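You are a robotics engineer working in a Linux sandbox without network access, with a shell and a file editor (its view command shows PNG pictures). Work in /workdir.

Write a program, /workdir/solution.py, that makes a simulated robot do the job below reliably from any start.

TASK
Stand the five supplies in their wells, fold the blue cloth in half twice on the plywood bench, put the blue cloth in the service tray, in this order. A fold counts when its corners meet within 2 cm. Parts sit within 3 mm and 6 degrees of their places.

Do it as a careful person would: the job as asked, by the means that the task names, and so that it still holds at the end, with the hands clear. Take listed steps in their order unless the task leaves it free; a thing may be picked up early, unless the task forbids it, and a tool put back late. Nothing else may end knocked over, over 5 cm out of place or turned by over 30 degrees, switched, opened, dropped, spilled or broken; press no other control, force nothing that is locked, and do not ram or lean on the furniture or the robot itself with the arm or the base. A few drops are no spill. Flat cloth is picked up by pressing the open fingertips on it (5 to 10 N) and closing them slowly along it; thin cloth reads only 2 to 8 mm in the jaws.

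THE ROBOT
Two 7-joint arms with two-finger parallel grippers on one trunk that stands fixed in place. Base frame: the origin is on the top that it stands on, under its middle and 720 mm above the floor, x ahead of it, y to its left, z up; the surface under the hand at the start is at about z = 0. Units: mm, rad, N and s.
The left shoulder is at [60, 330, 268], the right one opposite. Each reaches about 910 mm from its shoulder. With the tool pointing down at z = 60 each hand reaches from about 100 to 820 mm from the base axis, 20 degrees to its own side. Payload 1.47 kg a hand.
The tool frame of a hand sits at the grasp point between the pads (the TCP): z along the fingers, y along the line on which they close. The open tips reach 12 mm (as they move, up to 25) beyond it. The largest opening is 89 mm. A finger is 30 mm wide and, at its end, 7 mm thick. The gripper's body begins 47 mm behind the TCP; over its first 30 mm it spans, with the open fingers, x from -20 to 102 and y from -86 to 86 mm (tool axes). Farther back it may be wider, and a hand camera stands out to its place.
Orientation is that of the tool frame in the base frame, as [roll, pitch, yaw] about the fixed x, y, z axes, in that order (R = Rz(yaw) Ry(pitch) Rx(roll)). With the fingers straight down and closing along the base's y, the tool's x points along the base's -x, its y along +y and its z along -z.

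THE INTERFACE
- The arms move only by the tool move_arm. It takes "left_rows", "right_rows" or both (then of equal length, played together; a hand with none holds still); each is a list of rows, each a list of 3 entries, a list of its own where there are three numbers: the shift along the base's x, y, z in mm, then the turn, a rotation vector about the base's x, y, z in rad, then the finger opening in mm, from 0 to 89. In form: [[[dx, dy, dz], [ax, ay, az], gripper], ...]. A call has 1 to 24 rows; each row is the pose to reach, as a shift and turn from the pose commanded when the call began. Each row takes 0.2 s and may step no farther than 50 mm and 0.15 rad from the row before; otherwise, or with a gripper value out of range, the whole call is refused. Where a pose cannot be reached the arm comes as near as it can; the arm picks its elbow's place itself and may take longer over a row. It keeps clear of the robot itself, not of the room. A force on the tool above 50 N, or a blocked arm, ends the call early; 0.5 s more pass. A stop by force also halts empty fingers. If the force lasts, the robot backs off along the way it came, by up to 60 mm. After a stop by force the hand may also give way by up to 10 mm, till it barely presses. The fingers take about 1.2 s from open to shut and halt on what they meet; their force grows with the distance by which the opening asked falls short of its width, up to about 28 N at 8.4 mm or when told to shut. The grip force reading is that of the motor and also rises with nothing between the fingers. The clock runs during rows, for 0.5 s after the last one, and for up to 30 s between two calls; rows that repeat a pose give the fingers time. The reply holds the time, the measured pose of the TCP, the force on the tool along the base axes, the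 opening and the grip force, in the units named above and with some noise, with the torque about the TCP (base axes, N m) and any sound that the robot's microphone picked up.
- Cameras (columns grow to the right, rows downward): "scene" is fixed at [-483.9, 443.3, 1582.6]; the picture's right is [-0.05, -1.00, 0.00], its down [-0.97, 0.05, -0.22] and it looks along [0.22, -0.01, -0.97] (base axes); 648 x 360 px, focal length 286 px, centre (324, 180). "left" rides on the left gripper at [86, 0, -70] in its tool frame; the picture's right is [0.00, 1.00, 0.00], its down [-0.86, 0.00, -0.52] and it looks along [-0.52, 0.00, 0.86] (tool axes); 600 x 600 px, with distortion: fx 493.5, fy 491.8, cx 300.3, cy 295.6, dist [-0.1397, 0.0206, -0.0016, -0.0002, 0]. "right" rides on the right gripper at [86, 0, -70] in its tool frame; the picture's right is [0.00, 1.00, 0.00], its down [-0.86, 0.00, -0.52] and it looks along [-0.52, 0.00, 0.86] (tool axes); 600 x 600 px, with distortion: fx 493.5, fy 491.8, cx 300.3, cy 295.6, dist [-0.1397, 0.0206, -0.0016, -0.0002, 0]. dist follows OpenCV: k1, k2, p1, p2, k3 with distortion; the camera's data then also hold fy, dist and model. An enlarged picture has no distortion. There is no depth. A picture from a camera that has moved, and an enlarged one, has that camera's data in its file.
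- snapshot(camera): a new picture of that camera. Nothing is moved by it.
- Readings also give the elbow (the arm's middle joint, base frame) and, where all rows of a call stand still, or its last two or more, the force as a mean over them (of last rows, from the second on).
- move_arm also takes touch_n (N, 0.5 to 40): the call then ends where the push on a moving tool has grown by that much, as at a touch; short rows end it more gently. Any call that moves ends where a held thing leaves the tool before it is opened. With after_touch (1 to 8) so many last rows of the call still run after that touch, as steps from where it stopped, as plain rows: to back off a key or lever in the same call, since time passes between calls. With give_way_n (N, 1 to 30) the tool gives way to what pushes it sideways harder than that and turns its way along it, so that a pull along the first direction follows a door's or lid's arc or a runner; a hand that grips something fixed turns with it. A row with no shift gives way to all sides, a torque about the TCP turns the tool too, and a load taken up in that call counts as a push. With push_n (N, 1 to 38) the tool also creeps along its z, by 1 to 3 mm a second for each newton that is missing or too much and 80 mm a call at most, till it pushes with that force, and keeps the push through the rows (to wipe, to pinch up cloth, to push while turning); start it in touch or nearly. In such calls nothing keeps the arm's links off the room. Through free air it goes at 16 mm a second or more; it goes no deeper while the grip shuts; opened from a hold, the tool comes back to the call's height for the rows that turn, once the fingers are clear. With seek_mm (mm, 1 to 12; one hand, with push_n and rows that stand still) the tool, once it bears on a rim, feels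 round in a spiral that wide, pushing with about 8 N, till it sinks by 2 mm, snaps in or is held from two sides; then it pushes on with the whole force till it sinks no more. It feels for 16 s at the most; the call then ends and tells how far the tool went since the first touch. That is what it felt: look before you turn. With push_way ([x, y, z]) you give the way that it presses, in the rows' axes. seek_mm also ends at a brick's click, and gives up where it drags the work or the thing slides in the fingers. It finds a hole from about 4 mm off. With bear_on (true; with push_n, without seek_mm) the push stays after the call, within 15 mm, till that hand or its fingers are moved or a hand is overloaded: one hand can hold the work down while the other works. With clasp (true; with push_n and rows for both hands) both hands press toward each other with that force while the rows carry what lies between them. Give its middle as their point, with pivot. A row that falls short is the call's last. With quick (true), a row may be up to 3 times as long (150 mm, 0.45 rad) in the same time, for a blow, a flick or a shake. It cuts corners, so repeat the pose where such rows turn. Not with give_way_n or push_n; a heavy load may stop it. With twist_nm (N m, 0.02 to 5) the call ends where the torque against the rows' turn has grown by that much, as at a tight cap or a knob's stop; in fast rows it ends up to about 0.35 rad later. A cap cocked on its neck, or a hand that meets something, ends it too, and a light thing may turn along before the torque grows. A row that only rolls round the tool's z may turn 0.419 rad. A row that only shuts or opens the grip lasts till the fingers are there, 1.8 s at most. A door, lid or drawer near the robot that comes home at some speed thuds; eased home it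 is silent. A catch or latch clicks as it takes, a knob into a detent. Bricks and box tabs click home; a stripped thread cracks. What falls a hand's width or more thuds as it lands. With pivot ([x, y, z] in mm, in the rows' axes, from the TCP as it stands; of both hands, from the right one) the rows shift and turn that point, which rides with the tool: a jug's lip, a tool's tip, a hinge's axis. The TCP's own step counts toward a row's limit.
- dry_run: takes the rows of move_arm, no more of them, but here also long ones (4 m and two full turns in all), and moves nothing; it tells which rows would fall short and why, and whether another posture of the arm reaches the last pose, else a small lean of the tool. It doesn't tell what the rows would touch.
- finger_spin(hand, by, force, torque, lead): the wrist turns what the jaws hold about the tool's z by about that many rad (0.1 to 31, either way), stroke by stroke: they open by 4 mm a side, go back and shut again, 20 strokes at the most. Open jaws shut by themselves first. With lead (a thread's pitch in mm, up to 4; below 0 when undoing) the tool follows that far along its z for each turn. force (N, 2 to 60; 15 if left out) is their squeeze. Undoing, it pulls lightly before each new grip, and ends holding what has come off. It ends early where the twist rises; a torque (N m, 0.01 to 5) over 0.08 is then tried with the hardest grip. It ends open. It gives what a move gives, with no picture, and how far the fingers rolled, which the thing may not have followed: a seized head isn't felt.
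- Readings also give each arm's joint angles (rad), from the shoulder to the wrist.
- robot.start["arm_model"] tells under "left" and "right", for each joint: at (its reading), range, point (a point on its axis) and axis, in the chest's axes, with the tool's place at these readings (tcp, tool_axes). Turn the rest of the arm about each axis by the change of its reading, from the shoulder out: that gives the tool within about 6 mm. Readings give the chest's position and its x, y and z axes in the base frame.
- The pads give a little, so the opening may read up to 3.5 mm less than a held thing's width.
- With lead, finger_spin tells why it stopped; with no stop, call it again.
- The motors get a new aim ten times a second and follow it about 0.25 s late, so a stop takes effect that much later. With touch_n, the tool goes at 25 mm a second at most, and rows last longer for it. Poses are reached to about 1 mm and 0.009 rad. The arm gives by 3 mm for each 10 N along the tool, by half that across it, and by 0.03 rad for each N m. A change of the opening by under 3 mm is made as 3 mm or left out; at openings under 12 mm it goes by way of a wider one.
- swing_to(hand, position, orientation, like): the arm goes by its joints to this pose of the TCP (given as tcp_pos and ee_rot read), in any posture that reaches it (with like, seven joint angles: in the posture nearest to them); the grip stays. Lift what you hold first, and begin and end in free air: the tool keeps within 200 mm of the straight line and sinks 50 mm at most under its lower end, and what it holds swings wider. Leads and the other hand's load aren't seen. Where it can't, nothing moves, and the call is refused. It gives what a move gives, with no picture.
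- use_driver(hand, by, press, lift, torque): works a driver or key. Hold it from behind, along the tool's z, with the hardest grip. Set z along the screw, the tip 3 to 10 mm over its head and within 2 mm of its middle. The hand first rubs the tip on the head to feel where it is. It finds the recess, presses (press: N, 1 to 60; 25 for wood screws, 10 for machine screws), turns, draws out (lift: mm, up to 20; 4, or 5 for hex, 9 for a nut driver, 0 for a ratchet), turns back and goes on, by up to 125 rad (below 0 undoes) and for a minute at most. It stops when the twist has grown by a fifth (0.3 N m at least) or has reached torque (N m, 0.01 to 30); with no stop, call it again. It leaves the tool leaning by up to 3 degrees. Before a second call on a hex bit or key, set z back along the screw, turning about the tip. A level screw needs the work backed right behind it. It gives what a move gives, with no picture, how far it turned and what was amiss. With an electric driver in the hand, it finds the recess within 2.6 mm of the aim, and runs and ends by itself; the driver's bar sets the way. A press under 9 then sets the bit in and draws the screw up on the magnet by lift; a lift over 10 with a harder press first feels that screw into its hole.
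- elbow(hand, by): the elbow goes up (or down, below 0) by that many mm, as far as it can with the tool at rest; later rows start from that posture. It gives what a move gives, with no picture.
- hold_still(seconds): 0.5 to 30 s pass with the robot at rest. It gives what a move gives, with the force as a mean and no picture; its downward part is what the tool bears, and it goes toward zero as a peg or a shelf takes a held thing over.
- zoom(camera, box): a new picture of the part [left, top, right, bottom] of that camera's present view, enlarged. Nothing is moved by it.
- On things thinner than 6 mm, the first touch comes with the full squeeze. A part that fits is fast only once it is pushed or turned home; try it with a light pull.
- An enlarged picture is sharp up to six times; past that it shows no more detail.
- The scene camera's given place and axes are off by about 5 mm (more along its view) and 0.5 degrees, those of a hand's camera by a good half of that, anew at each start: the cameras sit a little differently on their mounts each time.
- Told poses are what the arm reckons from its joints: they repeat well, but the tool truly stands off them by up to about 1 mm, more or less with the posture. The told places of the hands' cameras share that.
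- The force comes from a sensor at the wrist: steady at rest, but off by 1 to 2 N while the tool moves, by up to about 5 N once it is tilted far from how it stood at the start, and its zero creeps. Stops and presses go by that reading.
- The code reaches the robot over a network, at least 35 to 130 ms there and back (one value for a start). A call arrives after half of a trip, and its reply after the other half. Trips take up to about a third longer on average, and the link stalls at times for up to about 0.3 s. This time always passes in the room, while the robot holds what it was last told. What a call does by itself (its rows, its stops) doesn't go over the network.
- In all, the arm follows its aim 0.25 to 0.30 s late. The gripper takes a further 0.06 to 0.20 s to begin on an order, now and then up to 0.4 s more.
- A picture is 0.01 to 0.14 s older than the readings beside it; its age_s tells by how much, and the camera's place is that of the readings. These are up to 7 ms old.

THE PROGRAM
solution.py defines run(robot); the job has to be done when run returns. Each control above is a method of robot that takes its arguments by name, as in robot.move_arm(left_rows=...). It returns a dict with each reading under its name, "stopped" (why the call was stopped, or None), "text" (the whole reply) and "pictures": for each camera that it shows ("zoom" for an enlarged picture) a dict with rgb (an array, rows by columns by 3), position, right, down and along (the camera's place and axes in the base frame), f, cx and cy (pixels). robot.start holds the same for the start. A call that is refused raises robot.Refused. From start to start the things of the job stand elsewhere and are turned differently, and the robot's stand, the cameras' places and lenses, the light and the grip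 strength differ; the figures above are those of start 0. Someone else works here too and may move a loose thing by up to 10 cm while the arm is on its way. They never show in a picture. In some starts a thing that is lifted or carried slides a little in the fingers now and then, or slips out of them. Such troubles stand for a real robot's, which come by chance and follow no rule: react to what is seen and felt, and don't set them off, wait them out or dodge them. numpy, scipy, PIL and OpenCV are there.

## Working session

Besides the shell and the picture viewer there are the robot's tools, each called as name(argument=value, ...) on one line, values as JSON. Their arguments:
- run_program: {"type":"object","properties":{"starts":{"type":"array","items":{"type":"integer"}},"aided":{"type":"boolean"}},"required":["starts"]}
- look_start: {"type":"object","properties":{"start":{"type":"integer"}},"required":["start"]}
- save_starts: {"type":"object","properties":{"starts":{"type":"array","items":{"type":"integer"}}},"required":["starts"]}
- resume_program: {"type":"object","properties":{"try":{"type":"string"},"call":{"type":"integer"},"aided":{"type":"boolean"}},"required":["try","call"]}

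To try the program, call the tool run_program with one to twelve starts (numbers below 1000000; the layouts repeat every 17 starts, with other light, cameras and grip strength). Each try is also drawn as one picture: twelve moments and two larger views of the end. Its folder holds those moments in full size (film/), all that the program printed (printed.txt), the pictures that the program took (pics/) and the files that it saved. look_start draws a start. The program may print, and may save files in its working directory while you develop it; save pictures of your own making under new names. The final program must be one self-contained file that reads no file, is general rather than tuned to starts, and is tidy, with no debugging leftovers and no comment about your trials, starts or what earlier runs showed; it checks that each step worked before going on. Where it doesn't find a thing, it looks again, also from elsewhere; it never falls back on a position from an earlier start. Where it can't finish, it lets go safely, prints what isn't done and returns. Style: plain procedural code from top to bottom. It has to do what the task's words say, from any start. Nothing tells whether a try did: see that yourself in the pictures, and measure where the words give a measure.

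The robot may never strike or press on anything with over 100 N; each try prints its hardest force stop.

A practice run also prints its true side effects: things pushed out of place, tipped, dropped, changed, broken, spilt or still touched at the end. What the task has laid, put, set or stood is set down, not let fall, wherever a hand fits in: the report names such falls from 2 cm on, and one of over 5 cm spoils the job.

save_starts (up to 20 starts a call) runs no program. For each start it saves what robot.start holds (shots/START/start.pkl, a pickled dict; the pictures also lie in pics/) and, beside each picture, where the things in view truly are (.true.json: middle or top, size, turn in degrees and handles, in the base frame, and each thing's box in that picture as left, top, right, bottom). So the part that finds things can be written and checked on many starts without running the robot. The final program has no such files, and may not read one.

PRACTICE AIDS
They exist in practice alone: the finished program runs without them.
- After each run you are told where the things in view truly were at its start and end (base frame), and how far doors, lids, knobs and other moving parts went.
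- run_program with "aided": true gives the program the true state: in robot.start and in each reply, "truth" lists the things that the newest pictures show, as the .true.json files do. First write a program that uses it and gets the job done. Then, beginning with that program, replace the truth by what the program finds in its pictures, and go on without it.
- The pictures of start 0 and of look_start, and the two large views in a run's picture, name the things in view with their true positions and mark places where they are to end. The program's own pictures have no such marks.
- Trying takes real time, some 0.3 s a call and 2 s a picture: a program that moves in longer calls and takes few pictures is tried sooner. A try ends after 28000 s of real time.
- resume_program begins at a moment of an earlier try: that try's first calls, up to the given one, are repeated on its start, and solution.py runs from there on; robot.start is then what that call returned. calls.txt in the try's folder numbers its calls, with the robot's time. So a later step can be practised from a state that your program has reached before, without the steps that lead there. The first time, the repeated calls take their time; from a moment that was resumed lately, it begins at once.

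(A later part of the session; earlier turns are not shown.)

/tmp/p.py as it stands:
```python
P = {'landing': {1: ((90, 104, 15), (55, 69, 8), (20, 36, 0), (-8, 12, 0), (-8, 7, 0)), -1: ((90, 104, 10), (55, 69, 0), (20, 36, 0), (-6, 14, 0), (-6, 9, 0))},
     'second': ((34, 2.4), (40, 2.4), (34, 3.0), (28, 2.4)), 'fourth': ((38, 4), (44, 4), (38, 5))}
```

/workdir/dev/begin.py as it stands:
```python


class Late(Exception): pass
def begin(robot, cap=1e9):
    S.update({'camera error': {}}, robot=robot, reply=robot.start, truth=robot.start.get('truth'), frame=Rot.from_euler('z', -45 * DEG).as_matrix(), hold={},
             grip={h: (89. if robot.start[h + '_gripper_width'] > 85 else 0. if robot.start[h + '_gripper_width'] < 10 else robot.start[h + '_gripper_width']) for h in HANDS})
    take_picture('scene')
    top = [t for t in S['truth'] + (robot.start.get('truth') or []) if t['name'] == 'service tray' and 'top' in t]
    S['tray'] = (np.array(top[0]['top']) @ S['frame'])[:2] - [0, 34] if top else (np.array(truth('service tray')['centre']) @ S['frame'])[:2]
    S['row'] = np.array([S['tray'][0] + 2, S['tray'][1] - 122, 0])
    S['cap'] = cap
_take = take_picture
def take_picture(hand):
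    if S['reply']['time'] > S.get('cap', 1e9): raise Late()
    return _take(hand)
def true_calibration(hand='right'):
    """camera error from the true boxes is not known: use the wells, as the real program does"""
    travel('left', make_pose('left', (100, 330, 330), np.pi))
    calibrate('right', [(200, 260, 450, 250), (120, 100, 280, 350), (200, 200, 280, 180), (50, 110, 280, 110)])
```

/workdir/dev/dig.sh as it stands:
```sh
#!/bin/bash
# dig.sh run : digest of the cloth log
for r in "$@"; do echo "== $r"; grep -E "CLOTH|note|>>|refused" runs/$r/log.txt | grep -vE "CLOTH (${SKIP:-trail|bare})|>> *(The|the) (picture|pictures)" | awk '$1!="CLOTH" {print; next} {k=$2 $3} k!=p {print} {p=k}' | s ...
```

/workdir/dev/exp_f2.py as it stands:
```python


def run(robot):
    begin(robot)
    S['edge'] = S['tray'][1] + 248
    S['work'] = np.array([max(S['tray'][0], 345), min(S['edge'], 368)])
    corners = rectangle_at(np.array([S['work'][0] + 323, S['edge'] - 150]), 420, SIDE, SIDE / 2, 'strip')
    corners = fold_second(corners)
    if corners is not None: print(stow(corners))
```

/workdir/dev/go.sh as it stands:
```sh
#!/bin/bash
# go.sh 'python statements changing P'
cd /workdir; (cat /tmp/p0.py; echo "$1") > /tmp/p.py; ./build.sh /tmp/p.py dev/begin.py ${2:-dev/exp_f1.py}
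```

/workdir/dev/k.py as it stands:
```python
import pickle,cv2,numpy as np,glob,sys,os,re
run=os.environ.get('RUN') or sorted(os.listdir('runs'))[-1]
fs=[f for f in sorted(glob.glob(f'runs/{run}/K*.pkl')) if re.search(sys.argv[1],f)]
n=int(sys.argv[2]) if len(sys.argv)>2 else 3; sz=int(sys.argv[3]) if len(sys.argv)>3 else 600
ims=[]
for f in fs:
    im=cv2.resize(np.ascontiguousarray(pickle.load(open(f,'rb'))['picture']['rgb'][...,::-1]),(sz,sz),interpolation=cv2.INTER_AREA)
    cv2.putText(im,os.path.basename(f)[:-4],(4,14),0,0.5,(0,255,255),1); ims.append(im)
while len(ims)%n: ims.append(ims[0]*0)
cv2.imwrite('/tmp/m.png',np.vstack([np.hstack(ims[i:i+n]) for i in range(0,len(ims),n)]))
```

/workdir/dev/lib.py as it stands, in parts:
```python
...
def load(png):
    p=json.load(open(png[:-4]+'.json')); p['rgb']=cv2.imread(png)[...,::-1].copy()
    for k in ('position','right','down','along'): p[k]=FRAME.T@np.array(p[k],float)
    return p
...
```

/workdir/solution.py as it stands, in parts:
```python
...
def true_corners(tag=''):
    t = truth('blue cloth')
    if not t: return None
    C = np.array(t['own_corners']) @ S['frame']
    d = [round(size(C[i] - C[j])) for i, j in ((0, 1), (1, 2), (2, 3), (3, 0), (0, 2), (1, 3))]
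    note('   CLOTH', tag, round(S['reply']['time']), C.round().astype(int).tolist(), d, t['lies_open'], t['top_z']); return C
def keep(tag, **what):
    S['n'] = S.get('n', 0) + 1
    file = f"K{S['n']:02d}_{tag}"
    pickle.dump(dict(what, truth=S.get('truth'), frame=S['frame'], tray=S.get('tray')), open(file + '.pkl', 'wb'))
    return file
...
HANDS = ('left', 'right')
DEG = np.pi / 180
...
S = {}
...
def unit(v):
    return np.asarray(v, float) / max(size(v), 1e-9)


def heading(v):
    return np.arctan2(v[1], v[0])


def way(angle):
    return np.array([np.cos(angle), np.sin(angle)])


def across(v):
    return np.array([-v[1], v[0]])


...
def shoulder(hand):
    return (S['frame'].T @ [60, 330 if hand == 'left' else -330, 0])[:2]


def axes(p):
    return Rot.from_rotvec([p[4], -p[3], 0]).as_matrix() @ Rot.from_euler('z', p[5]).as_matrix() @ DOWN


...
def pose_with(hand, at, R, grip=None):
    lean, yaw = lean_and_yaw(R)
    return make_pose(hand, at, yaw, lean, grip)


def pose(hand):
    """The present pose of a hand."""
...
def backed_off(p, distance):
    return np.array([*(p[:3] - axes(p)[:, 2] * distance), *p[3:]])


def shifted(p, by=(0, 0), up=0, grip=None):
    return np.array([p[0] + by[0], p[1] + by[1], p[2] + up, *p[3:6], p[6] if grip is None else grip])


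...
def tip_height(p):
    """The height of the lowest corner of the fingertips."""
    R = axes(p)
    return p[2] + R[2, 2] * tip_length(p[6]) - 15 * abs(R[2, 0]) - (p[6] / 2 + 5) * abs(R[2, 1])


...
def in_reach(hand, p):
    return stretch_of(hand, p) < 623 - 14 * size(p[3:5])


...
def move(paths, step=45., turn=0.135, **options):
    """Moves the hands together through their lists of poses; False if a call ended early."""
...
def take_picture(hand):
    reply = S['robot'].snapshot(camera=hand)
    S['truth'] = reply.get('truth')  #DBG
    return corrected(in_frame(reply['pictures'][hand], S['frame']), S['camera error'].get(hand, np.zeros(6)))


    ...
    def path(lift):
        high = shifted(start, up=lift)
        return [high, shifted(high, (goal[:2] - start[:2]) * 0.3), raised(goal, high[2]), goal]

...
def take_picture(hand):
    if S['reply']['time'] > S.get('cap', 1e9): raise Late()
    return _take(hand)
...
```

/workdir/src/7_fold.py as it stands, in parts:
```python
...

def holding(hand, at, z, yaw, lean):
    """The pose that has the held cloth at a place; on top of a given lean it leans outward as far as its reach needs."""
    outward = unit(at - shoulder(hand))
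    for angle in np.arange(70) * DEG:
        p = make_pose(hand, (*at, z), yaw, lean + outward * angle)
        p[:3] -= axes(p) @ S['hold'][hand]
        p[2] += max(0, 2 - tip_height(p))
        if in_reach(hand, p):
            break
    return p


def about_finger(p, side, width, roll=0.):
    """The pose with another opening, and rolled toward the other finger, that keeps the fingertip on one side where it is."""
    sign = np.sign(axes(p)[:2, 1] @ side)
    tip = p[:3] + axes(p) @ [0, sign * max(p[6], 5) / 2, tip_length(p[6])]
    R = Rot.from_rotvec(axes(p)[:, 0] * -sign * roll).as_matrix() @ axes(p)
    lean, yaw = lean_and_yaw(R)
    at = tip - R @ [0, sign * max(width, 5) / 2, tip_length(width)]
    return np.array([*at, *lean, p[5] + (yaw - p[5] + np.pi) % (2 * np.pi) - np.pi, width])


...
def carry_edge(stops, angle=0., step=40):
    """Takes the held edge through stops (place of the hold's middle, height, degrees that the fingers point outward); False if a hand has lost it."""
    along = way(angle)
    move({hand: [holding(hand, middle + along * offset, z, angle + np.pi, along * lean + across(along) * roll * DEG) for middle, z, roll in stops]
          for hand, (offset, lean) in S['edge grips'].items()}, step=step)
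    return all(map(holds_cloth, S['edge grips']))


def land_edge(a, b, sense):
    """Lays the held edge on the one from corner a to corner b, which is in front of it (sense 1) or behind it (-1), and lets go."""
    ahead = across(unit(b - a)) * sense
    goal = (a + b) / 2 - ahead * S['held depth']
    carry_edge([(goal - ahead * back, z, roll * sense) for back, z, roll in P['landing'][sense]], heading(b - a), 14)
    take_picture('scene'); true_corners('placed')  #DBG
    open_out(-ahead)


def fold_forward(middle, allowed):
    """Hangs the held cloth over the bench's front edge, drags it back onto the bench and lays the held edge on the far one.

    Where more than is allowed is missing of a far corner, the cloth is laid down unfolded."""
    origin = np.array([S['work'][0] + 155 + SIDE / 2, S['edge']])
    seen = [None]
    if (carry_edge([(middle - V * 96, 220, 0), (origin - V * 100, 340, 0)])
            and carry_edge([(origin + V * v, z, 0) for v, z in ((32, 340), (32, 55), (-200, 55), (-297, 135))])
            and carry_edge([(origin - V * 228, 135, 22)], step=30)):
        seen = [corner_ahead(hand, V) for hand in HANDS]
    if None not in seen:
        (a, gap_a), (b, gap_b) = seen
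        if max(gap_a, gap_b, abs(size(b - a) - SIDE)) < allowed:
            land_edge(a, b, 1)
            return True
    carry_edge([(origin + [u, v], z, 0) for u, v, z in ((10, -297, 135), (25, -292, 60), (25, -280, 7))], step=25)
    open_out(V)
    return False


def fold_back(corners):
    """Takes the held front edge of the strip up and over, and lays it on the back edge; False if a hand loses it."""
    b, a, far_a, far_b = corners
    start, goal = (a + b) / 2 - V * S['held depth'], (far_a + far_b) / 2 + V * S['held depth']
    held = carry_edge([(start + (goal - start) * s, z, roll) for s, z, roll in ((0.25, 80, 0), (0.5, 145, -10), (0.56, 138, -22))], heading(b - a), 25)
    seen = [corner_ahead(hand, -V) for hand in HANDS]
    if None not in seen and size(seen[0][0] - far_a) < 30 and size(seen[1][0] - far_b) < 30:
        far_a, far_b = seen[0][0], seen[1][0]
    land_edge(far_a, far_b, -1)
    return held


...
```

```bash
cd /workdir && for s in 0 2 3 4 5 6 7 8 9 15; do echo "-- $s"; grep -E "CLOTH (strip|square|placed|turned)|note bare" runs/071_start$s/log.txt | sed 's/, /,/g; s/^ *//; s/^CLOTH//' | cut -c1-120; done; RUN=072_start8 python3 dev/k.py 'bare|ahead|square|ready|tray' 4 450
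```

```text
-- 0
note bare left 0.0 2.7
note bare right 0.0 1.9
 placed 173 [[862,279,3],[540,284,10],[528,296,3],[861,294,6]] [322,18,334,15,335,321] 0.5 19.0
 strip 183 [[861,291,5],[537,286,8],[528,296,3],[861,296,4]] [323,15,333,5,332,324] 0.5 19.0
 turned 200 [[693,-18,5],[682,303,8],[692,313,3],[698,-19,5]] [321,16,332,5,332,322] 0.5 18.0
note bare left 0.0 8.4
note bare right 0.84 3.4
 turned 226 [[695,-9,5],[692,322,8],[689,324,6],[700,-10,5]] [331,5,334,5,333,332] 0.5 18.0
note bare left 0.0 4.2
note bare right 0.06 10.3
 turned 252 [[697,-6,5],[695,325,9],[692,327,7],[702,-6,4]] [330,4,334,5,333,331] 0.49 17.0
note bare left 0.0 3.4
note bare right 0.0 4.2
 placed 283 [[677,308,1],[681,278,22],[678,281,16],[662,317,2]] [37,7,42,17,31,48] 0.25 28.0
 square 293 [[681,305,1],[680,299,20],[681,293,2],[669,317,3]] [20,19,26,17,11,27] 0.25 27.0
note bare left 0.0 9.5
note bare right 0.33 11.0
-- 2
note bare left 0.0 2.3
note bare right 0.0 2.8
 placed 170 [[806,276,4],[483,271,14],[472,291,1],[803,298,6]] [323,26,331,22,335,321] 0.5 17.0
 strip 179 [[805,284,2],[479,281,14],[473,293,1],[803,298,4]] [326,19,330,14,332,324] 0.51 17.0
 turned 195 [[636,-19,2],[630,305,14],[642,313,1],[650,-15,5]] [324,19,328,15,332,320] 0.5 17.0
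note bare left 0.0 5.5
note bare right 0.0 4.4
 placed 225 [[655,307,1],[629,288,27],[629,305,4],[651,308,4]] [42,29,22,5,26,38] 0.25 27.0
 square 234 [[655,305,1],[631,293,28],[636,306,4],[651,306,4]] [38,27,16,5,19,34] 0.25 28.0
note bare left 0.0 6.0
note bare right 0.02 10.3
-- 3
note bare left 0.0 2.8
note bare right 0.0 2.5
 placed 184 [[853,291,3],[860,297,3],[526,307,4],[533,288,6]] [9,334,20,320,327,327] 0.5 17.0
 strip 194 [[855,293,3],[860,297,3],[525,308,1],[530,293,4]] [6,335,17,325,331,330] 0.5 17.0
 turned 210 [[698,-11,4],[701,-16,3],[689,316,1],[675,310,4]] [6,332,16,321,327,326] 0.51 17.0
note bare left 0.0 3.9
note bare right 0.28 3.1
 placed 239 [[697,306,5],[678,319,1],[684,288,6],[676,310,23]] [23,31,28,28,21,24] 0.25 24.0
 square 248 [[697,306,6],[679,320,1],[684,288,9],[683,320,16]] [23,33,33,21,23,16] 0.26 24.0
note bare left 0.0 11.2
note bare right 0.22 7.6
-- 4
note bare left 0.0 2.7
note bare right 0.0 2.3
 placed 169 [[854,281,5],[528,281,5],[526,301,1],[858,286,1]] [326,21,332,7,329,330] 0.5 19.0
 strip 178 [[855,286,3],[526,283,3],[526,301,1],[858,286,1]] [329,18,332,3,329,332] 0.5 18.0
 turned 194 [[699,-13,3],[673,311,3],[691,313,1],[699,-16,1]] [325,18,329,3,326,328] 0.5 18.0
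note bare left 0.0 4.0
note bare right 0.91 6.3
 turned 219 [[696,-8,3],[689,320,11],[690,322,1],[696,-11,1]] [329,10,334,3,331,332] 0.5 18.0
note bare left 0.0 5.2
note bare right 0.0 5.2
 placed 247 [[694,300,1],[672,299,14],[680,298,10],[687,303,3]] [25,8,11,9,17,18] 0.25 23.0
 square 256 [[694,300,1],[686,304,18],[684,300,5],[687,303,3]] [19,14,5,9,11,15] 0.26 23.0
note bare left 0.71 4.4
note bare right 0.95 10.7
 square 283 [[697,297,2],[691,299,26],[689,301,12],[689,301,9]] [25,14,3,12,13,17] 0.25 28.0
note bare left 0.0 7.1
note bare right 0.5 10.1
 square 309 [[689,299,3],[694,296,37],[689,301,18],[682,301,10]] [34,20,11,11,15,30] 0.23 38.0
note bare left 0.0 4.8
note bare right 0.0 4.8
-- 5
note bare left 0.0 2.5
note bare right 0.0 2.9
 placed 199 [[825,274,18],[498,301,16],[501,318,3],[831,301,1]] [329,22,331,32,328,333] 0.51 30.0
 strip 207 [[825,296,18],[499,308,7],[501,316,4],[831,299,1]] [326,9,330,18,325,332] 0.51 22.0
 turned 224 [[646,-8,17],[631,317,8],[640,315,4],[649,-13,1]] [325,10,328,17,323,330] 0.51 21.0
note bare left 0.0 4.8
note bare right 0.0 2.1
 placed 254 [[650,325,5],[626,308,6],[631,312,7],[629,335,5]] [28,6,24,23,22,27] 0.27 24.0
 square 263 [[646,339,3],[627,329,8],[640,336,12],[626,350,4]] [22,15,22,23,12,22] 0.27 23.0
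note bare left 0.0 7.2
note bare right 0.05 4.4
-- 6
note bare left 0.0 2.4
note bare right 0.0 2.9
 placed 178 [[849,291,5],[551,268,11],[545,288,1],[851,302,14]] [299,23,306,14,303,302] 0.49 18.0
 strip 188 [[849,293,6],[547,273,14],[544,287,1],[848,302,16]] [302,19,304,14,304,302] 0.49 20.0
 turned 204 [[690,-10,6],[677,289,13],[690,291,1],[699,-8,16]] [299,18,300,14,301,298] 0.49 19.0
note bare left 0.0 3.2
note bare right 1.0 2.9
 turned 230 [[714,30,6],[675,313,15],[680,336,1],[724,33,16]] [286,28,307,14,308,284] 0.48 20.0
note bare left 0.0 6.4
note bare right 0.01 3.2
 placed 260 [[663,305,1],[665,281,22],[664,293,6],[672,299,2]] [32,20,11,11,13,28] 0.24 33.0
 square 269 [[665,303,1],[663,279,25],[666,288,6],[672,296,1]] [34,22,11,10,15,31] 0.25 33.0
note bare left 0.0 7.2
note bare right 0.13 6.4
-- 7
note bare left 0.0 2.7
note bare right 0.0 2.7
 placed 174 [[802,277,8],[810,293,6],[480,295,4],[479,283,5]] [18,330,12,323,322,331] 0.5 17.0
 strip 184 [[804,278,7],[810,291,6],[479,295,4],[479,293,6]] [15,332,3,325,326,331] 0.51 17.0
 turned 200 [[634,-16,7],[648,-22,5],[637,308,4],[635,307,6]] [15,330,3,323,324,329] 0.5 17.0
note bare left 0.0 2.0
note bare right 0.62 4.1
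 turned 226 [[641,-7,6],[652,-13,5],[640,319,3],[624,319,4]] [13,332,16,326,326,333] 0.49 25.0
note bare left 0.13 2.7
note bare right 0.0 9.2
 turned 250 [[641,-5,6],[653,-11,5],[641,321,1],[634,322,5]] [13,332,8,327,326,333] 0.49 19.0
note bare left 0.0 8.2
note bare right 0.0 4.1
-- 8
note bare left 0.0 2.4
note bare right 0.0 2.4
 placed 169 [[853,276,5],[528,278,10],[525,286,1],[855,295,1]] [325,12,330,20,328,327] 0.5 20.0
 strip 177 [[852,286,3],[528,283,5],[525,286,1],[855,295,1]] [325,6,330,9,327,328] 0.5 18.0
 turned 194 [[694,-21,3],[687,305,5],[691,308,1],[704,-22,1]] [326,6,330,10,328,328] 0.5 17.0
note bare left 0.0 4.4
note bare right 0.0 4.4
 placed 225 [[702,308,1],[695,295,8],[687,296,4],[695,310,3]] [16,9,17,8,19,16] 0.26 20.0
 square 234 [[701,307,3],[699,301,8],[689,308,6],[694,310,6]] [8,13,6,8,13,11] 0.26 20.0
note bare left 0.0 5.2
note bare right 1.0 5.2
 square 260 [[699,310,1],[704,310,15],[689,307,2],[684,309,3]] [15,20,5,15,10,24] 0.25 25.0
note bare left 0.0 11.6
note bare right 0.0 7.2
-- 9
note bare left 0.0 2.3
note bare right 0.0 2.0
 placed 195 [[851,276,6],[528,269,4],[523,285,5],[853,293,1]] [324,17,330,18,329,326] 0.5 19.0
 strip 205 [[850,290,3],[527,274,5],[522,283,4],[853,293,1]] [324,10,331,4,328,327] 0.5 17.0
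 turned 222 [[701,-13,3],[678,309,5],[688,315,4],[704,-16,1]] [323,11,331,4,328,326] 0.5 17.0
note bare left 0.0 4.3
note bare right 0.67 4.3
 turned 248 [[699,-6,3],[686,322,7],[682,322,2],[703,-10,1]] [329,7,333,5,329,333] 0.5 16.0
note bare left 0.0 4.3
note bare right 0.37 4.0
 placed 279 [[687,320,2],[684,307,15],[683,311,4],[673,330,7]] [18,12,21,18,10,27] 0.25 26.0
 square 288 [[691,317,2],[689,311,5],[689,311,3],[681,329,4]] [7,2,19,15,7,19] 0.26 21.0
note bare left 0.0 3.6
note bare right 0.0 7.9
-- 15
note bare left 0.0 2.3
note bare right 0.0 2.7
 placed 163 [[818,390,5],[518,409,24],[487,412,3],[812,342,1]] [301,38,332,48,332,302] 0.44 24.0
 strip 172 [[823,392,6],[506,423,22],[486,409,1],[812,342,1]] [319,32,332,51,337,317] 0.45 22.0
```

View /tmp/m.png

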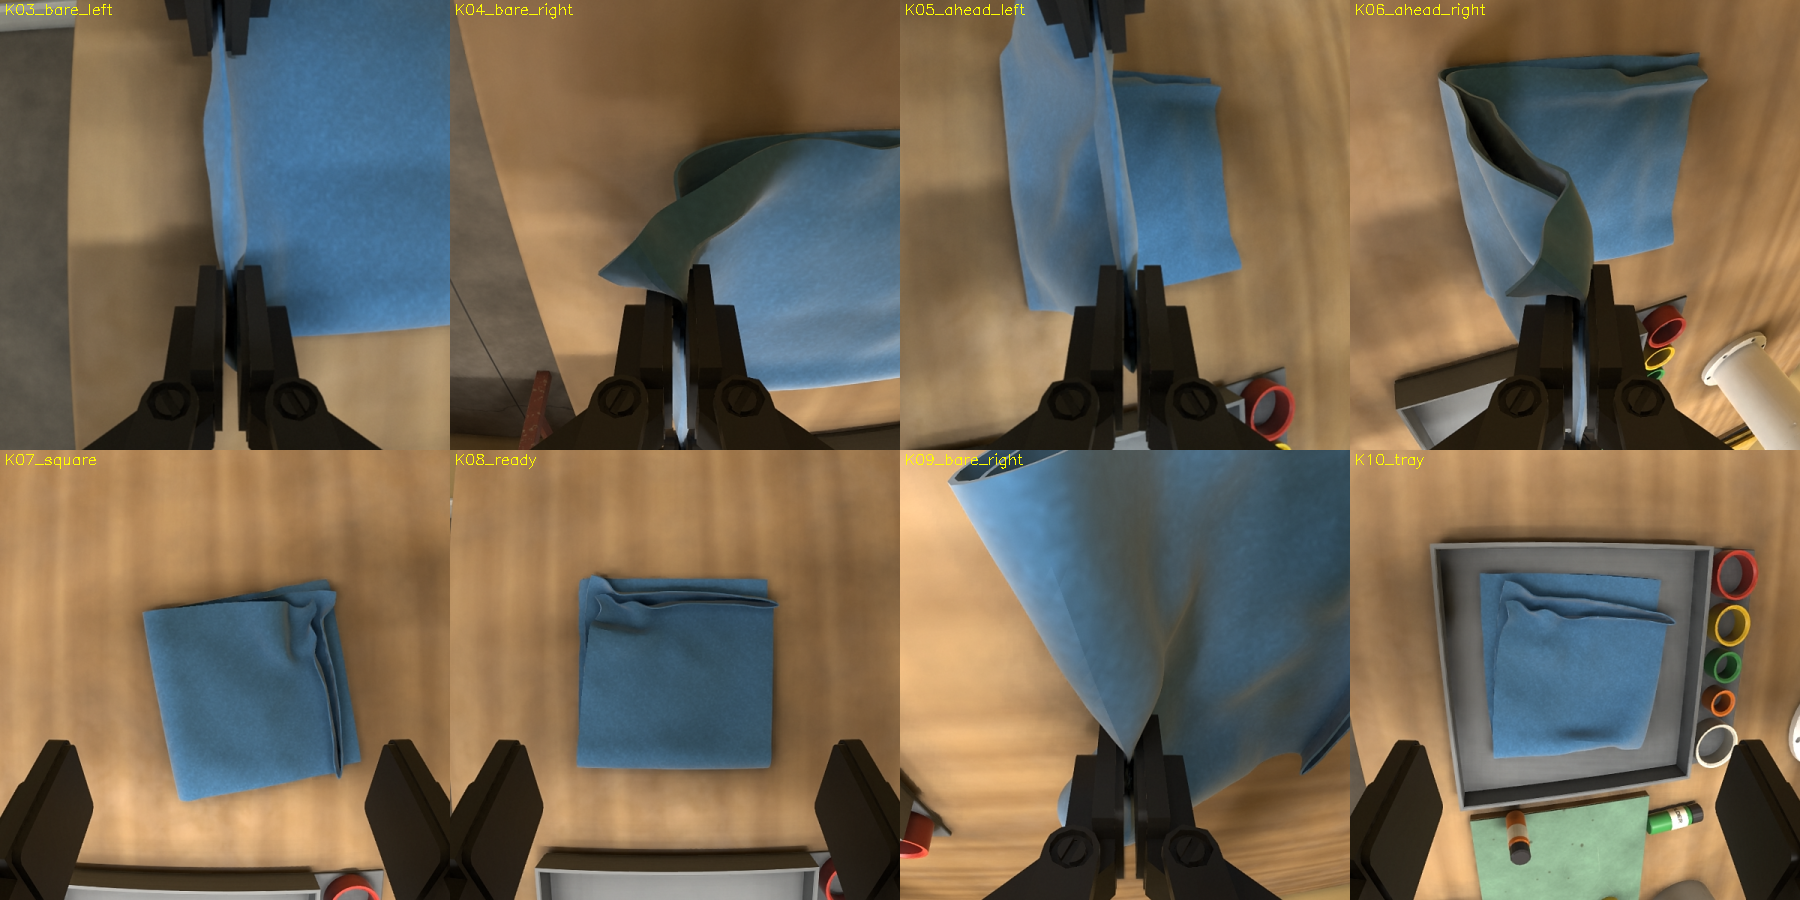

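```bash
cd /workdir && cat dev/exp_roll.py; for s in 3 4 9 0 7; do echo start $s; grep -n "CLOTH strip" runs/071_start$s/log.txt | cut -c1-100; done; sed -n 78,90p runs/071_start8/calls.txt | cut -c1-150; for s in 3 4 9 0 7; do t=$(grep "CLOTH strip" runs/071_start$s/log.txt | awk '{print $3}'); echo == $s $t; awk -v t=$t '{for(i=1;i<=NF;i++) if ($i ~ /^[0-9]+\.[0-9]+$/ && $i>t-9 && $i<t+2) {print; break}}' runs/071_start$s/calls.txt | cut -c1-100; done
```

```text
def run(robot):
    S.update({'robot': robot, 'reply': robot.start, 'frame': np.eye(3), 'hold': {}, 'camera error': {}, 'grip': dict.fromkeys(HANDS, 89.)})
    overview = find_tray()
    travel('right', make_pose('right', (720, -230, 330), np.pi))
    calibrate('left', [(0, 60, 250, 100), (0, 106, 240, 270), (0, 180, 200, 270)], [overview])
    S['tries'] = dict.fromkeys(SUPPLIES, 0)
    places = survey(list(SUPPLIES), 0)
    name = [n for n in places if not stands(places[n])][0]
    place = places.pop(name)
    place = lay_in_tray(name, place, places)
    if place[4] < 1.4: place = lay_in_tray(name, place, places)
    r = SUPPLIES[name][0] / 2
    p = make_pose('left', (place[0] + r + 20, place[1], 24.5 + 4 + 3), 270 * DEG, grip=0)
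    move({'left': [raised(p, 120), p]})
    move({'left': [shifted(p, (-117 - 13 + r, 0))]}, step=3)
    move({'left': [shifted(pose('left'), (5, 0)), raised(pose('left'), 150)]})
    for _ in range(3):
        place = survey([name], 0)[name]
        note('== ', name, place, S['tray'])
        if lay_in_tray(name, place, places) is not None:
            break
start 3
116:   CLOTH strip 194 [[855, 293, 3], [860, 297, 3], [525, 308, 1], [530, 293, 4]] [6, 335, 17, 325
start 4
111:   CLOTH strip 178 [[855, 286, 3], [526, 283, 3], [526, 301, 1], [858, 286, 1]] [329, 18, 332, 3
start 9
121:   CLOTH strip 205 [[850, 290, 3], [527, 274, 5], [522, 283, 4], [853, 293, 1]] [324, 10, 331, 4
start 0
111:   CLOTH strip 183 [[861, 291, 5], [537, 286, 8], [528, 296, 3], [861, 296, 4]] [323, 15, 333, 5
start 7
111:   CLOTH strip 184 [[804, 278, 7], [810, 291, 6], [479, 295, 4], [479, 293, 6]] [15, 332, 3, 325
78 168.6 s snapshot
79 170.2 s move_arm
80 171.8 s move_arm
81 174.2 s swing_to
82 176.1 s swing_to
83 177.4 s move_arm
84 177.5 s snapshot
85 180.6 s swing_to
86 182.0 s move_arm
87 184.4 s move_arm
88 189.8 s move_arm
89 190.8 s move_arm
90 191.6 s swing_to
== 3 194
82 186.0 s move_arm
83 187.6 s move_arm
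84 189.9 s swing_to
85 192.3 s swing_to
86 193.6 s move_arm
87 193.7 s snapshot
== 4 178
76 169.1 s move_arm
77 169.1 s snapshot
78 171.5 s move_arm
79 173.0 s move_arm
80 175.2 s swing_to
81 176.8 s swing_to
82 178.1 s move_arm
83 178.1 s snapshot
== 9 205
86 197.6 s move_arm
87 199.2 s move_arm
88 201.5 s swing_to
89 203.9 s swing_to
90 205.3 s move_arm
91 205.4 s snapshot
== 0 183
78 174.6 s move_arm
79 176.9 s move_arm
80 180.1 s swing_to
81 181.8 s swing_to
82 183.2 s move_arm
83 183.3 s snapshot
== 7 184
78 176.9 s move_arm
79 178.4 s move_arm
80 180.8 s swing_to
81 182.6 s swing_to
82 183.9 s move_arm
83 184.0 s snapshot
```

```bash
cd /workdir && python3 - <<'E'
import re
s=open('src/7_fold.py').read()
old=s[s.index('def holding('):s.index('def about_finger')]
new='''def holding(hand, at, z, angle, lean, roll):
    """The pose that has a held edge at a place, leaning along it and rolled about it; it leans further outward if its reach needs that."""
    outward = unit(at - shoulder(hand)) @ np.array([way(angle), across(way(angle))]).T
    for extra in np.arange(70) * DEG:
        turns = [-lean - outward[0] * extra, roll + outward[1] * extra, angle]
        R = Rot.from_euler('yxz', turns).as_matrix() @ axes([0, 0, 0, 0, 0, np.pi])
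        p = pose_with(hand, [*at, z] - R @ S['hold'][hand], R)
        p[2] += max(0, 2 - tip_height(p))
        if in_reach(hand, p):
            break
    return p


'''
s=s.replace(old,new)
s=s.replace("holding(hand, middle + along * offset, z, angle + np.pi, along * lean + across(along) * roll * DEG)","holding(hand, middle + along * offset, z, angle, lean, roll * DEG)")
old=s[s.index('def land_edge('):s.index('def fold_forward')]
new='''def slip_out(inward):
    """Lets go of an edge that is held at a slant: the upper fingers open a little, and the hands draw back along themselves."""
    poses = {hand: about_finger(pose(hand), -inward, P.get('slip', 16)) for hand in S['edge grips']}
    move({hand: [p, p, backed_off(p, 15), backed_off(p, 35), shifted(backed_off(p, 60), up=40)] for hand, p in poses.items()})


def land_edge(a, b, sense):
    """Lays the held edge on the one from corner a to corner b, which is in front of it (sense 1) or behind it (-1), and lets go."""
    ahead = across(unit(b - a)) * sense
    goal = (a + b) / 2 - ahead * S['held depth']
    carry_edge([(goal - ahead * back, z, roll * sense) for back, z, roll in P['landing'][sense]], heading(b - a), 14)
    take_picture('scene'); true_corners('placed')  #DBG
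    for hand in HANDS: keep('held_' + hand, picture=take_picture(hand))  #DBG
    (slip_out if sense < 0 and P.get('slip', 16) else open_out)(-ahead)


'''
s=s.replace(old,new)
old=s[s.index("    held = carry_edge([(start + (goal"):s.index("    land_edge(far_a, far_b, -1)")]
s=s.replace(old,"    held = carry_edge([(start + (goal - start) * s, z, roll) for s, z, roll in P['arc']], heading(b - a), 25)\n")
open('src/7_fold.py','w').write(s)
E
cat > /tmp/p0.py <<'E'
P = {'landing': {1: ((90, 104, 15), (55, 69, 8), (20, 36, 0), (-8, 12, 0), (-8, 7, 0)), -1: ((90, 104, -20), (55, 69, -30), (20, 36, -35), (-4, 16, -35), (-4, 11, -35))},
     'arc': ((0.25, 80, 0), (0.5, 138, 8)),
     'second': ((34, 2.4), (40, 2.4), (34, 3.0), (28, 2.4)), 'fourth': ((50, 4), (44, 4), (38, 5))}
E
dev/go.sh "" dev/exp_f2.py && python3 - <<'E'
import sys; sys.path.insert(0,'/workdir')
import os; os.chdir('/tmp')
import solution as s, numpy as np
s.S.update(frame=s.Rot.from_euler('z',-45*s.DEG).as_matrix(), hold={'left':np.array([-12,0,22]),'right':np.array([8,0,22])}, grip={'left':0,'right':0})
for h,at,l in (('left',(590,50),32),('right',(706,50),-12)):
    for r in (0,35):
        p=s.holding(h,np.array(at,float),11,0,l*s.DEG,r*s.DEG); print(p[:3],p[3:6]/s.DEG, s.axes(p).T.round(2).tolist())
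E
```

```text
[586.8  50.5  35.9] [ 35.8  -1.  180.4] [[0.81, 0.01, 0.59], [-0.0, -1.0, 0.02], [0.59, -0.02, -0.81]]
[580.4  38.6  31.1] [ 53.   20.9 165.6] [[0.63, -0.38, 0.68], [-0.0, -0.87, -0.49], [0.78, 0.31, -0.55]]
[702.7  50.   34.2] [-12.   0. 180.] [[0.98, -0.0, -0.21], [-0.0, -1.0, 0.0], [-0.21, 0.0, -0.98]]
[702.7  36.7  30. ] [-12.8  34.5 183.8] [[0.98, 0.12, -0.17], [-0.0, -0.82, -0.57], [-0.21, 0.56, -0.8]]
```

```bash
cd /workdir && python3 - <<'E'
s=open('src/7_fold.py').read()
s=s.replace("angle, lean, roll * DEG)","angle, lean, roll * DEG * np.clip(1.5 - 2 * lean, 0, 1))")
open('src/7_fold.py','w').write(s)
E
dev/go.sh "" dev/exp_f2.py
```

```text
(no output)
```

resume_program(try="071_start8", call=84, aided=true)

```text
start 8: the program ran to its end; ended at 274 s after 54 calls; force stops 0; side effects: none; picture: runs/073_start8/film.png
truly, at the start (base frame, mm): contact spray can middle [76.0, 152.0, 19.0], turned -132.0 degrees; flux bottle middle [118.0, 45.0, 47.0], turned 135.0 degrees; solder tube middle [151.0, -103.0, 12.0], turned 139.0 degrees; glue tube middle [312.0, 3.0, 42.0], turned -110.0 degrees; paste jar middle [273.0, 175.0, 22.0], turned -47.0 degrees; blue cloth middle [590.0, -598.0, 21.0], its own corners [[658.0, -687.0, 8.0], [667.0, -590.0, 1.0], [561.0, -501.0, 1.0], [540.0, -690.0, 1.0]], 20% lying open; plywood bench top [134.0, -219.0, 0.0], turned 135.0 degrees; service tray top [370.0, -153.0, 4.0], turned 135.0 degrees; service tray middle [346.0, -177.0, 15.0], turned 135.0 degrees; supplies mat middle [205.0, 35.0, 6.0], turned 135.0 degrees
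truly, at the end (base frame, mm): contact spray can middle [76.0, 152.0, 19.0], turned -132.0 degrees; flux bottle middle [118.0, 45.0, 47.0], turned 135.0 degrees; solder tube middle [151.0, -103.0, 12.0], turned 139.0 degrees; glue tube middle [312.0, 3.0, 42.0], turned -110.0 degrees; paste jar middle [273.0, 175.0, 22.0], turned -47.0 degrees; blue cloth middle [379.0, -147.0, 9.0], its own corners [[493.0, -154.0, 7.0], [488.0, -149.0, 20.0], [461.0, -128.0, 34.0], [496.0, -156.0, 5.0]], 25% lying open; plywood bench top [134.0, -219.0, 0.0], turned 135.0 degrees; service tray top [370.0, -153.0, 4.0], turned 135.0 degrees; service tray middle [346.0, -177.0, 15.0], turned 135.0 degrees; supplies mat middle [205.0, 35.0, 6.0], turned 135.0 degrees
True
```

```bash
cd /workdir; SKIP=trail dev/dig.sh $(ls runs | tail -1); python3 dev/k.py 'held|square|ready|tray' 3 500
```

```text
== 073_start8
C strip 180 [[852,286,3],[528,283,5],[525,286,1],[855,295,1]] [325,6,330,9,327,328] 0.5 18.0
sides strip [338. 166. 342. 164.] [0,5,2,1] 56922
C turned 196 [[742,20,3],[736,346,5],[739,349,1],[752,18,1]] [326,6,330,10,329,328] 0.5 17.0
sides turned [166. 343. 166. 337.] [4,2,1,1] 56934
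bare left 0.0 4.0
C bare 211 [[742,20,3],[728,316,50],[733,315,33],[752,18,1]] [300,18,299,10,297,303] 0.45 50.0
bare right 0.0 4.0
C placed 218 [[747,8,8],[738,34,28],[743,45,14],[750,11,1]] [34,18,37,8,37,38] 0.25 29.0
C square 231 [[752,8,2],[751,20,22],[742,40,33],[752,11,1]] [23,24,44,4,45,23] 0.25 33.0
sides square [174. 166. 170. 170.] [1,1,1,3] 29080
C ready 248 [[743,234,2],[732,234,20],[712,226,34],[740,233,1]] [21,26,44,4,45,21] 0.25 34.0
sides ready [172. 173. 166. 170.] [4,2,1,0] 29152
bare right 0.31 4.0
C bare 262 [[749,237,2],[738,236,19],[717,228,34],[745,236,1]] [20,27,44,4,46,19] 0.2 64.0
C laid 267 [[458,239,7],[451,239,20],[417,235,34],[461,240,5]] [15,37,53,4,49,18] 0.24 37.0
C tray 274 [[457,240,7],[450,240,20],[416,235,34],[461,240,5]] [15,37,53,4,49,18] 0.25 34.0
```

View /tmp/m.png

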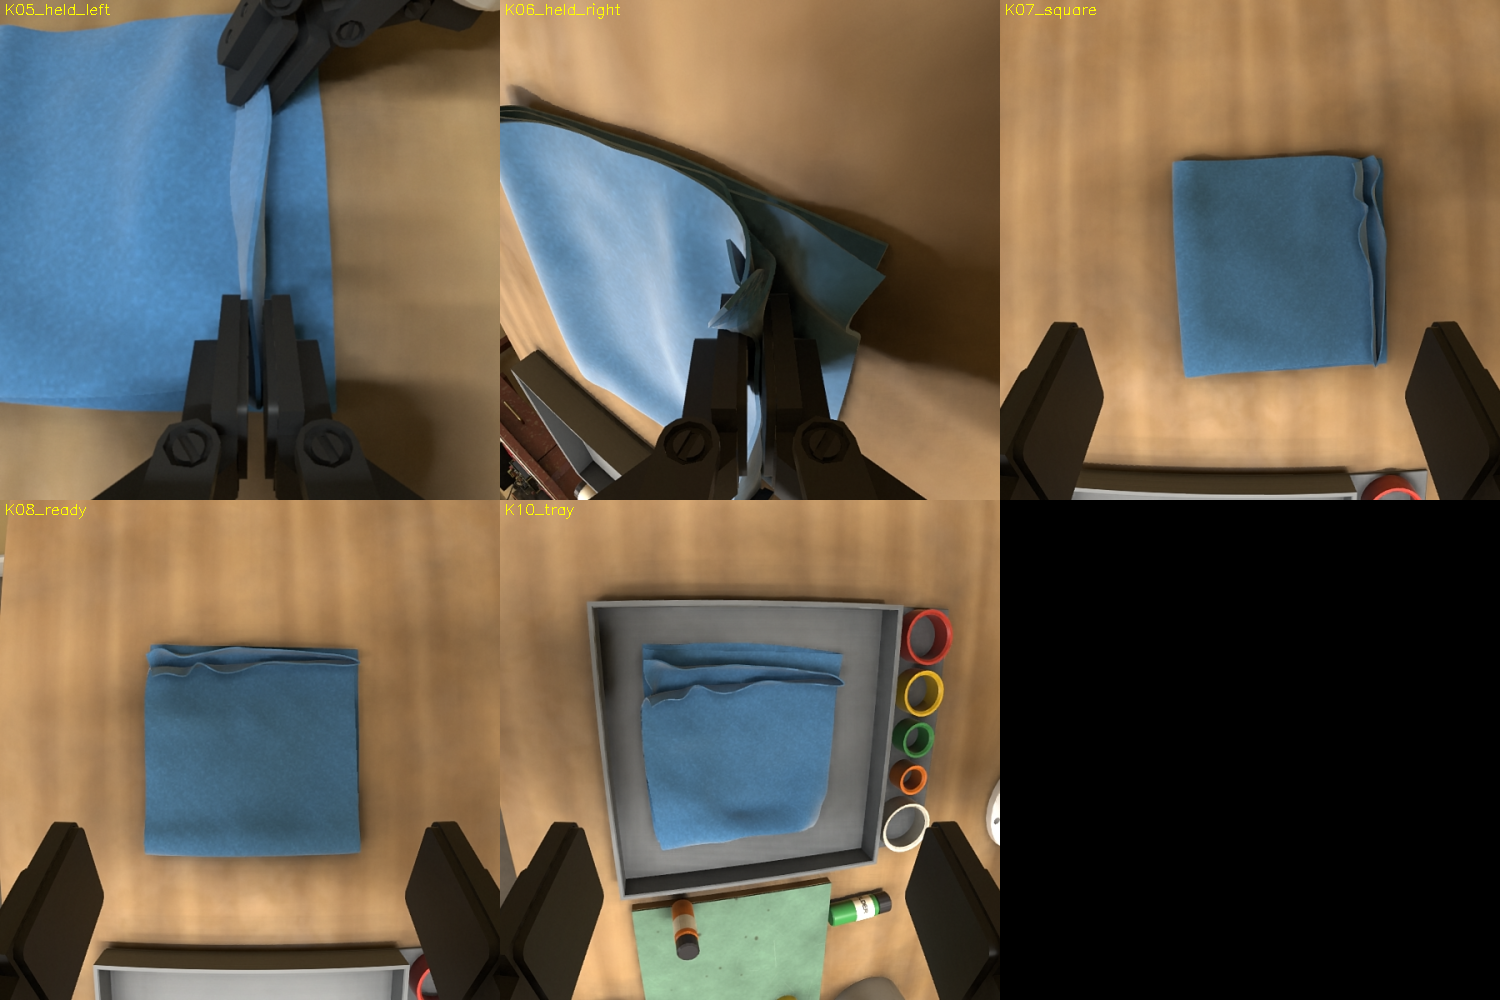

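```bash
cd /workdir && grep -E "^ *(20[0-9]|21[0-9]|22[0-5])\.[0-9]" runs/073_start8/log.txt | cut -c1-110
```

```text
 202.6 swing l [553.1 332.9 139.5] l[31.8  0.8] y182 F[-0.1 -0.2 -0.1] w37.6 T[ 21.   7. -20.] q[0.7, 0.7, 0.1
 204.2  l [586.1 333.9  36.9] l[32.5 -1.7] y181 F[0.1 0.1 0.2] w37.6 T[ -7.  49. -40.] q[0.6, 1.0, 0.1, 1.3, 0
 204.2  r [699.3 337.2  32.9] l[-6.  -2.3] y182 F[0.1 0.3 0.4] w38.8 T[-35.   7.  10.] q[0.1, 1.1, 0.0, 0.9, 0
 206.6  l [587.3 333.4  28.5] l[32.6 -1.6] y181 F[-2.8  0.1  7.2] w38.0 T[ -7. 106.  10.] q[0.6, 1.0, 0.1, 1.3
 206.6  r [699.8 337.8  26.2] l[-5.7 -2.1] y182 F[-0.9  0.1  6.1] w38.8 T[-78. -35. -10.] q[0.1, 1.1, 0.0, 0.9
 210.0  l [588.3 317.2  28.8] l[32.7 -1.8] y181 F[-1.   0.1  7.5] w4.4 T[-28.  57. -30.] q[0.7, 1.0, 0.1, 1.3,
 210.0  r [701.  322.   27.5] l[-5.3 -2. ] y182 F[-0.3  1.4  7. ] w4.4 T[-113.  -85.   10.] q[0.1, 1.0, 0.0, 1
 211.1  l [587.  304.   55.4] l[32.1 -1.8] y181 F[ 0.5 -0.4  0.1] w4.0 T[ 42.  14. -10.] q[0.7, 1.0, 0.1, 1.3,
 211.1  r [700.8 307.7  55.8] l[-5.8 -2.3] y182 F[-0.7  0.3  0.2] w4.0 T[-64.  -7.   0.] q[0.1, 0.9, 0.0, 1.1,
 214.3  l [592.1 176.4 162.5] l[32.3  3.7] y181 F[ 1.3 -0.1 -0.3] w4.0 T[-21. -21. -40.] q[1.0, 0.9, -0.1, 1.2
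 214.3  r [706.8 177.6 159.8] l[-6.3  7.8] y182 F[-1.4  0.1  0. ] w4.0 T[-78.   7. -10.] q[-0.2, 0.4, 0.0, 1.7
 218.3  l [591.6  27.2  35.4] l[48.6  7.8] y180 F[ 4.  -0.1  0.1] w4.0 T[-21.  -7. -60.] q[1.4, 1.3, -0.6, 1.1
 218.3  r [711.9  24.5  29.1] l[-8.6 34.6] y185 F[-4.2 -0.3  2.6] w4.0 T[-99.  -0.   0.] q[-0.6, 0.4, 0.1, 2.1
 221.2  l [546.   24.4 113.1] l[48.3  7.9] y180 F[-0.2 -0.4  0. ] w15.9 T[  7.   7. -20.] q[1.6, 1.0, -0.6, 1.
 221.2  r [720.8  -5.1 120.6] l[-8.3 34.5] y185 F[-0.1  0.3  0.1] w15.9 T[-71. -42. -10.] q[-0.7, 0.2, 0.0, 2.
 225.6 swing l [130.1 399.9 330.3] l[10.1  0.1] y180 F[ 0.2 -0.2 -0.3] w15.9 T[28. 57.  0.] q[-0.8, -1.0, 0.7,
```

```bash
cd /workdir && python3 - <<'E'
import pickle,cv2,numpy as np,glob
def g(run,k,box,sz=600):
    im=pickle.load(open(glob.glob(f'runs/{run}/{k}*.pkl')[0],'rb'))['picture']['rgb'][...,::-1]
    x,y,w=box; im=(np.clip(im[y:y+w,x:x+w]/255.,0,1)**0.7*255).astype(np.uint8)
    return cv2.resize(im,(sz,sz),interpolation=cv2.INTER_CUBIC)
r='073_start8'
a=[g(r,'K03',(150,0,300)),g(r,'K04',(150,150,300)),g(r,'K05',(200,20,220))]
b=[g(r,'K06',(180,190,260)),g(r,'K07',(330,160,200)),g(r,'K08',(160,140,200))]
cv2.imwrite('/tmp/m.png',np.vstack([np.hstack(a),np.hstack(b)]))
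E
```

```text
(no output)
```

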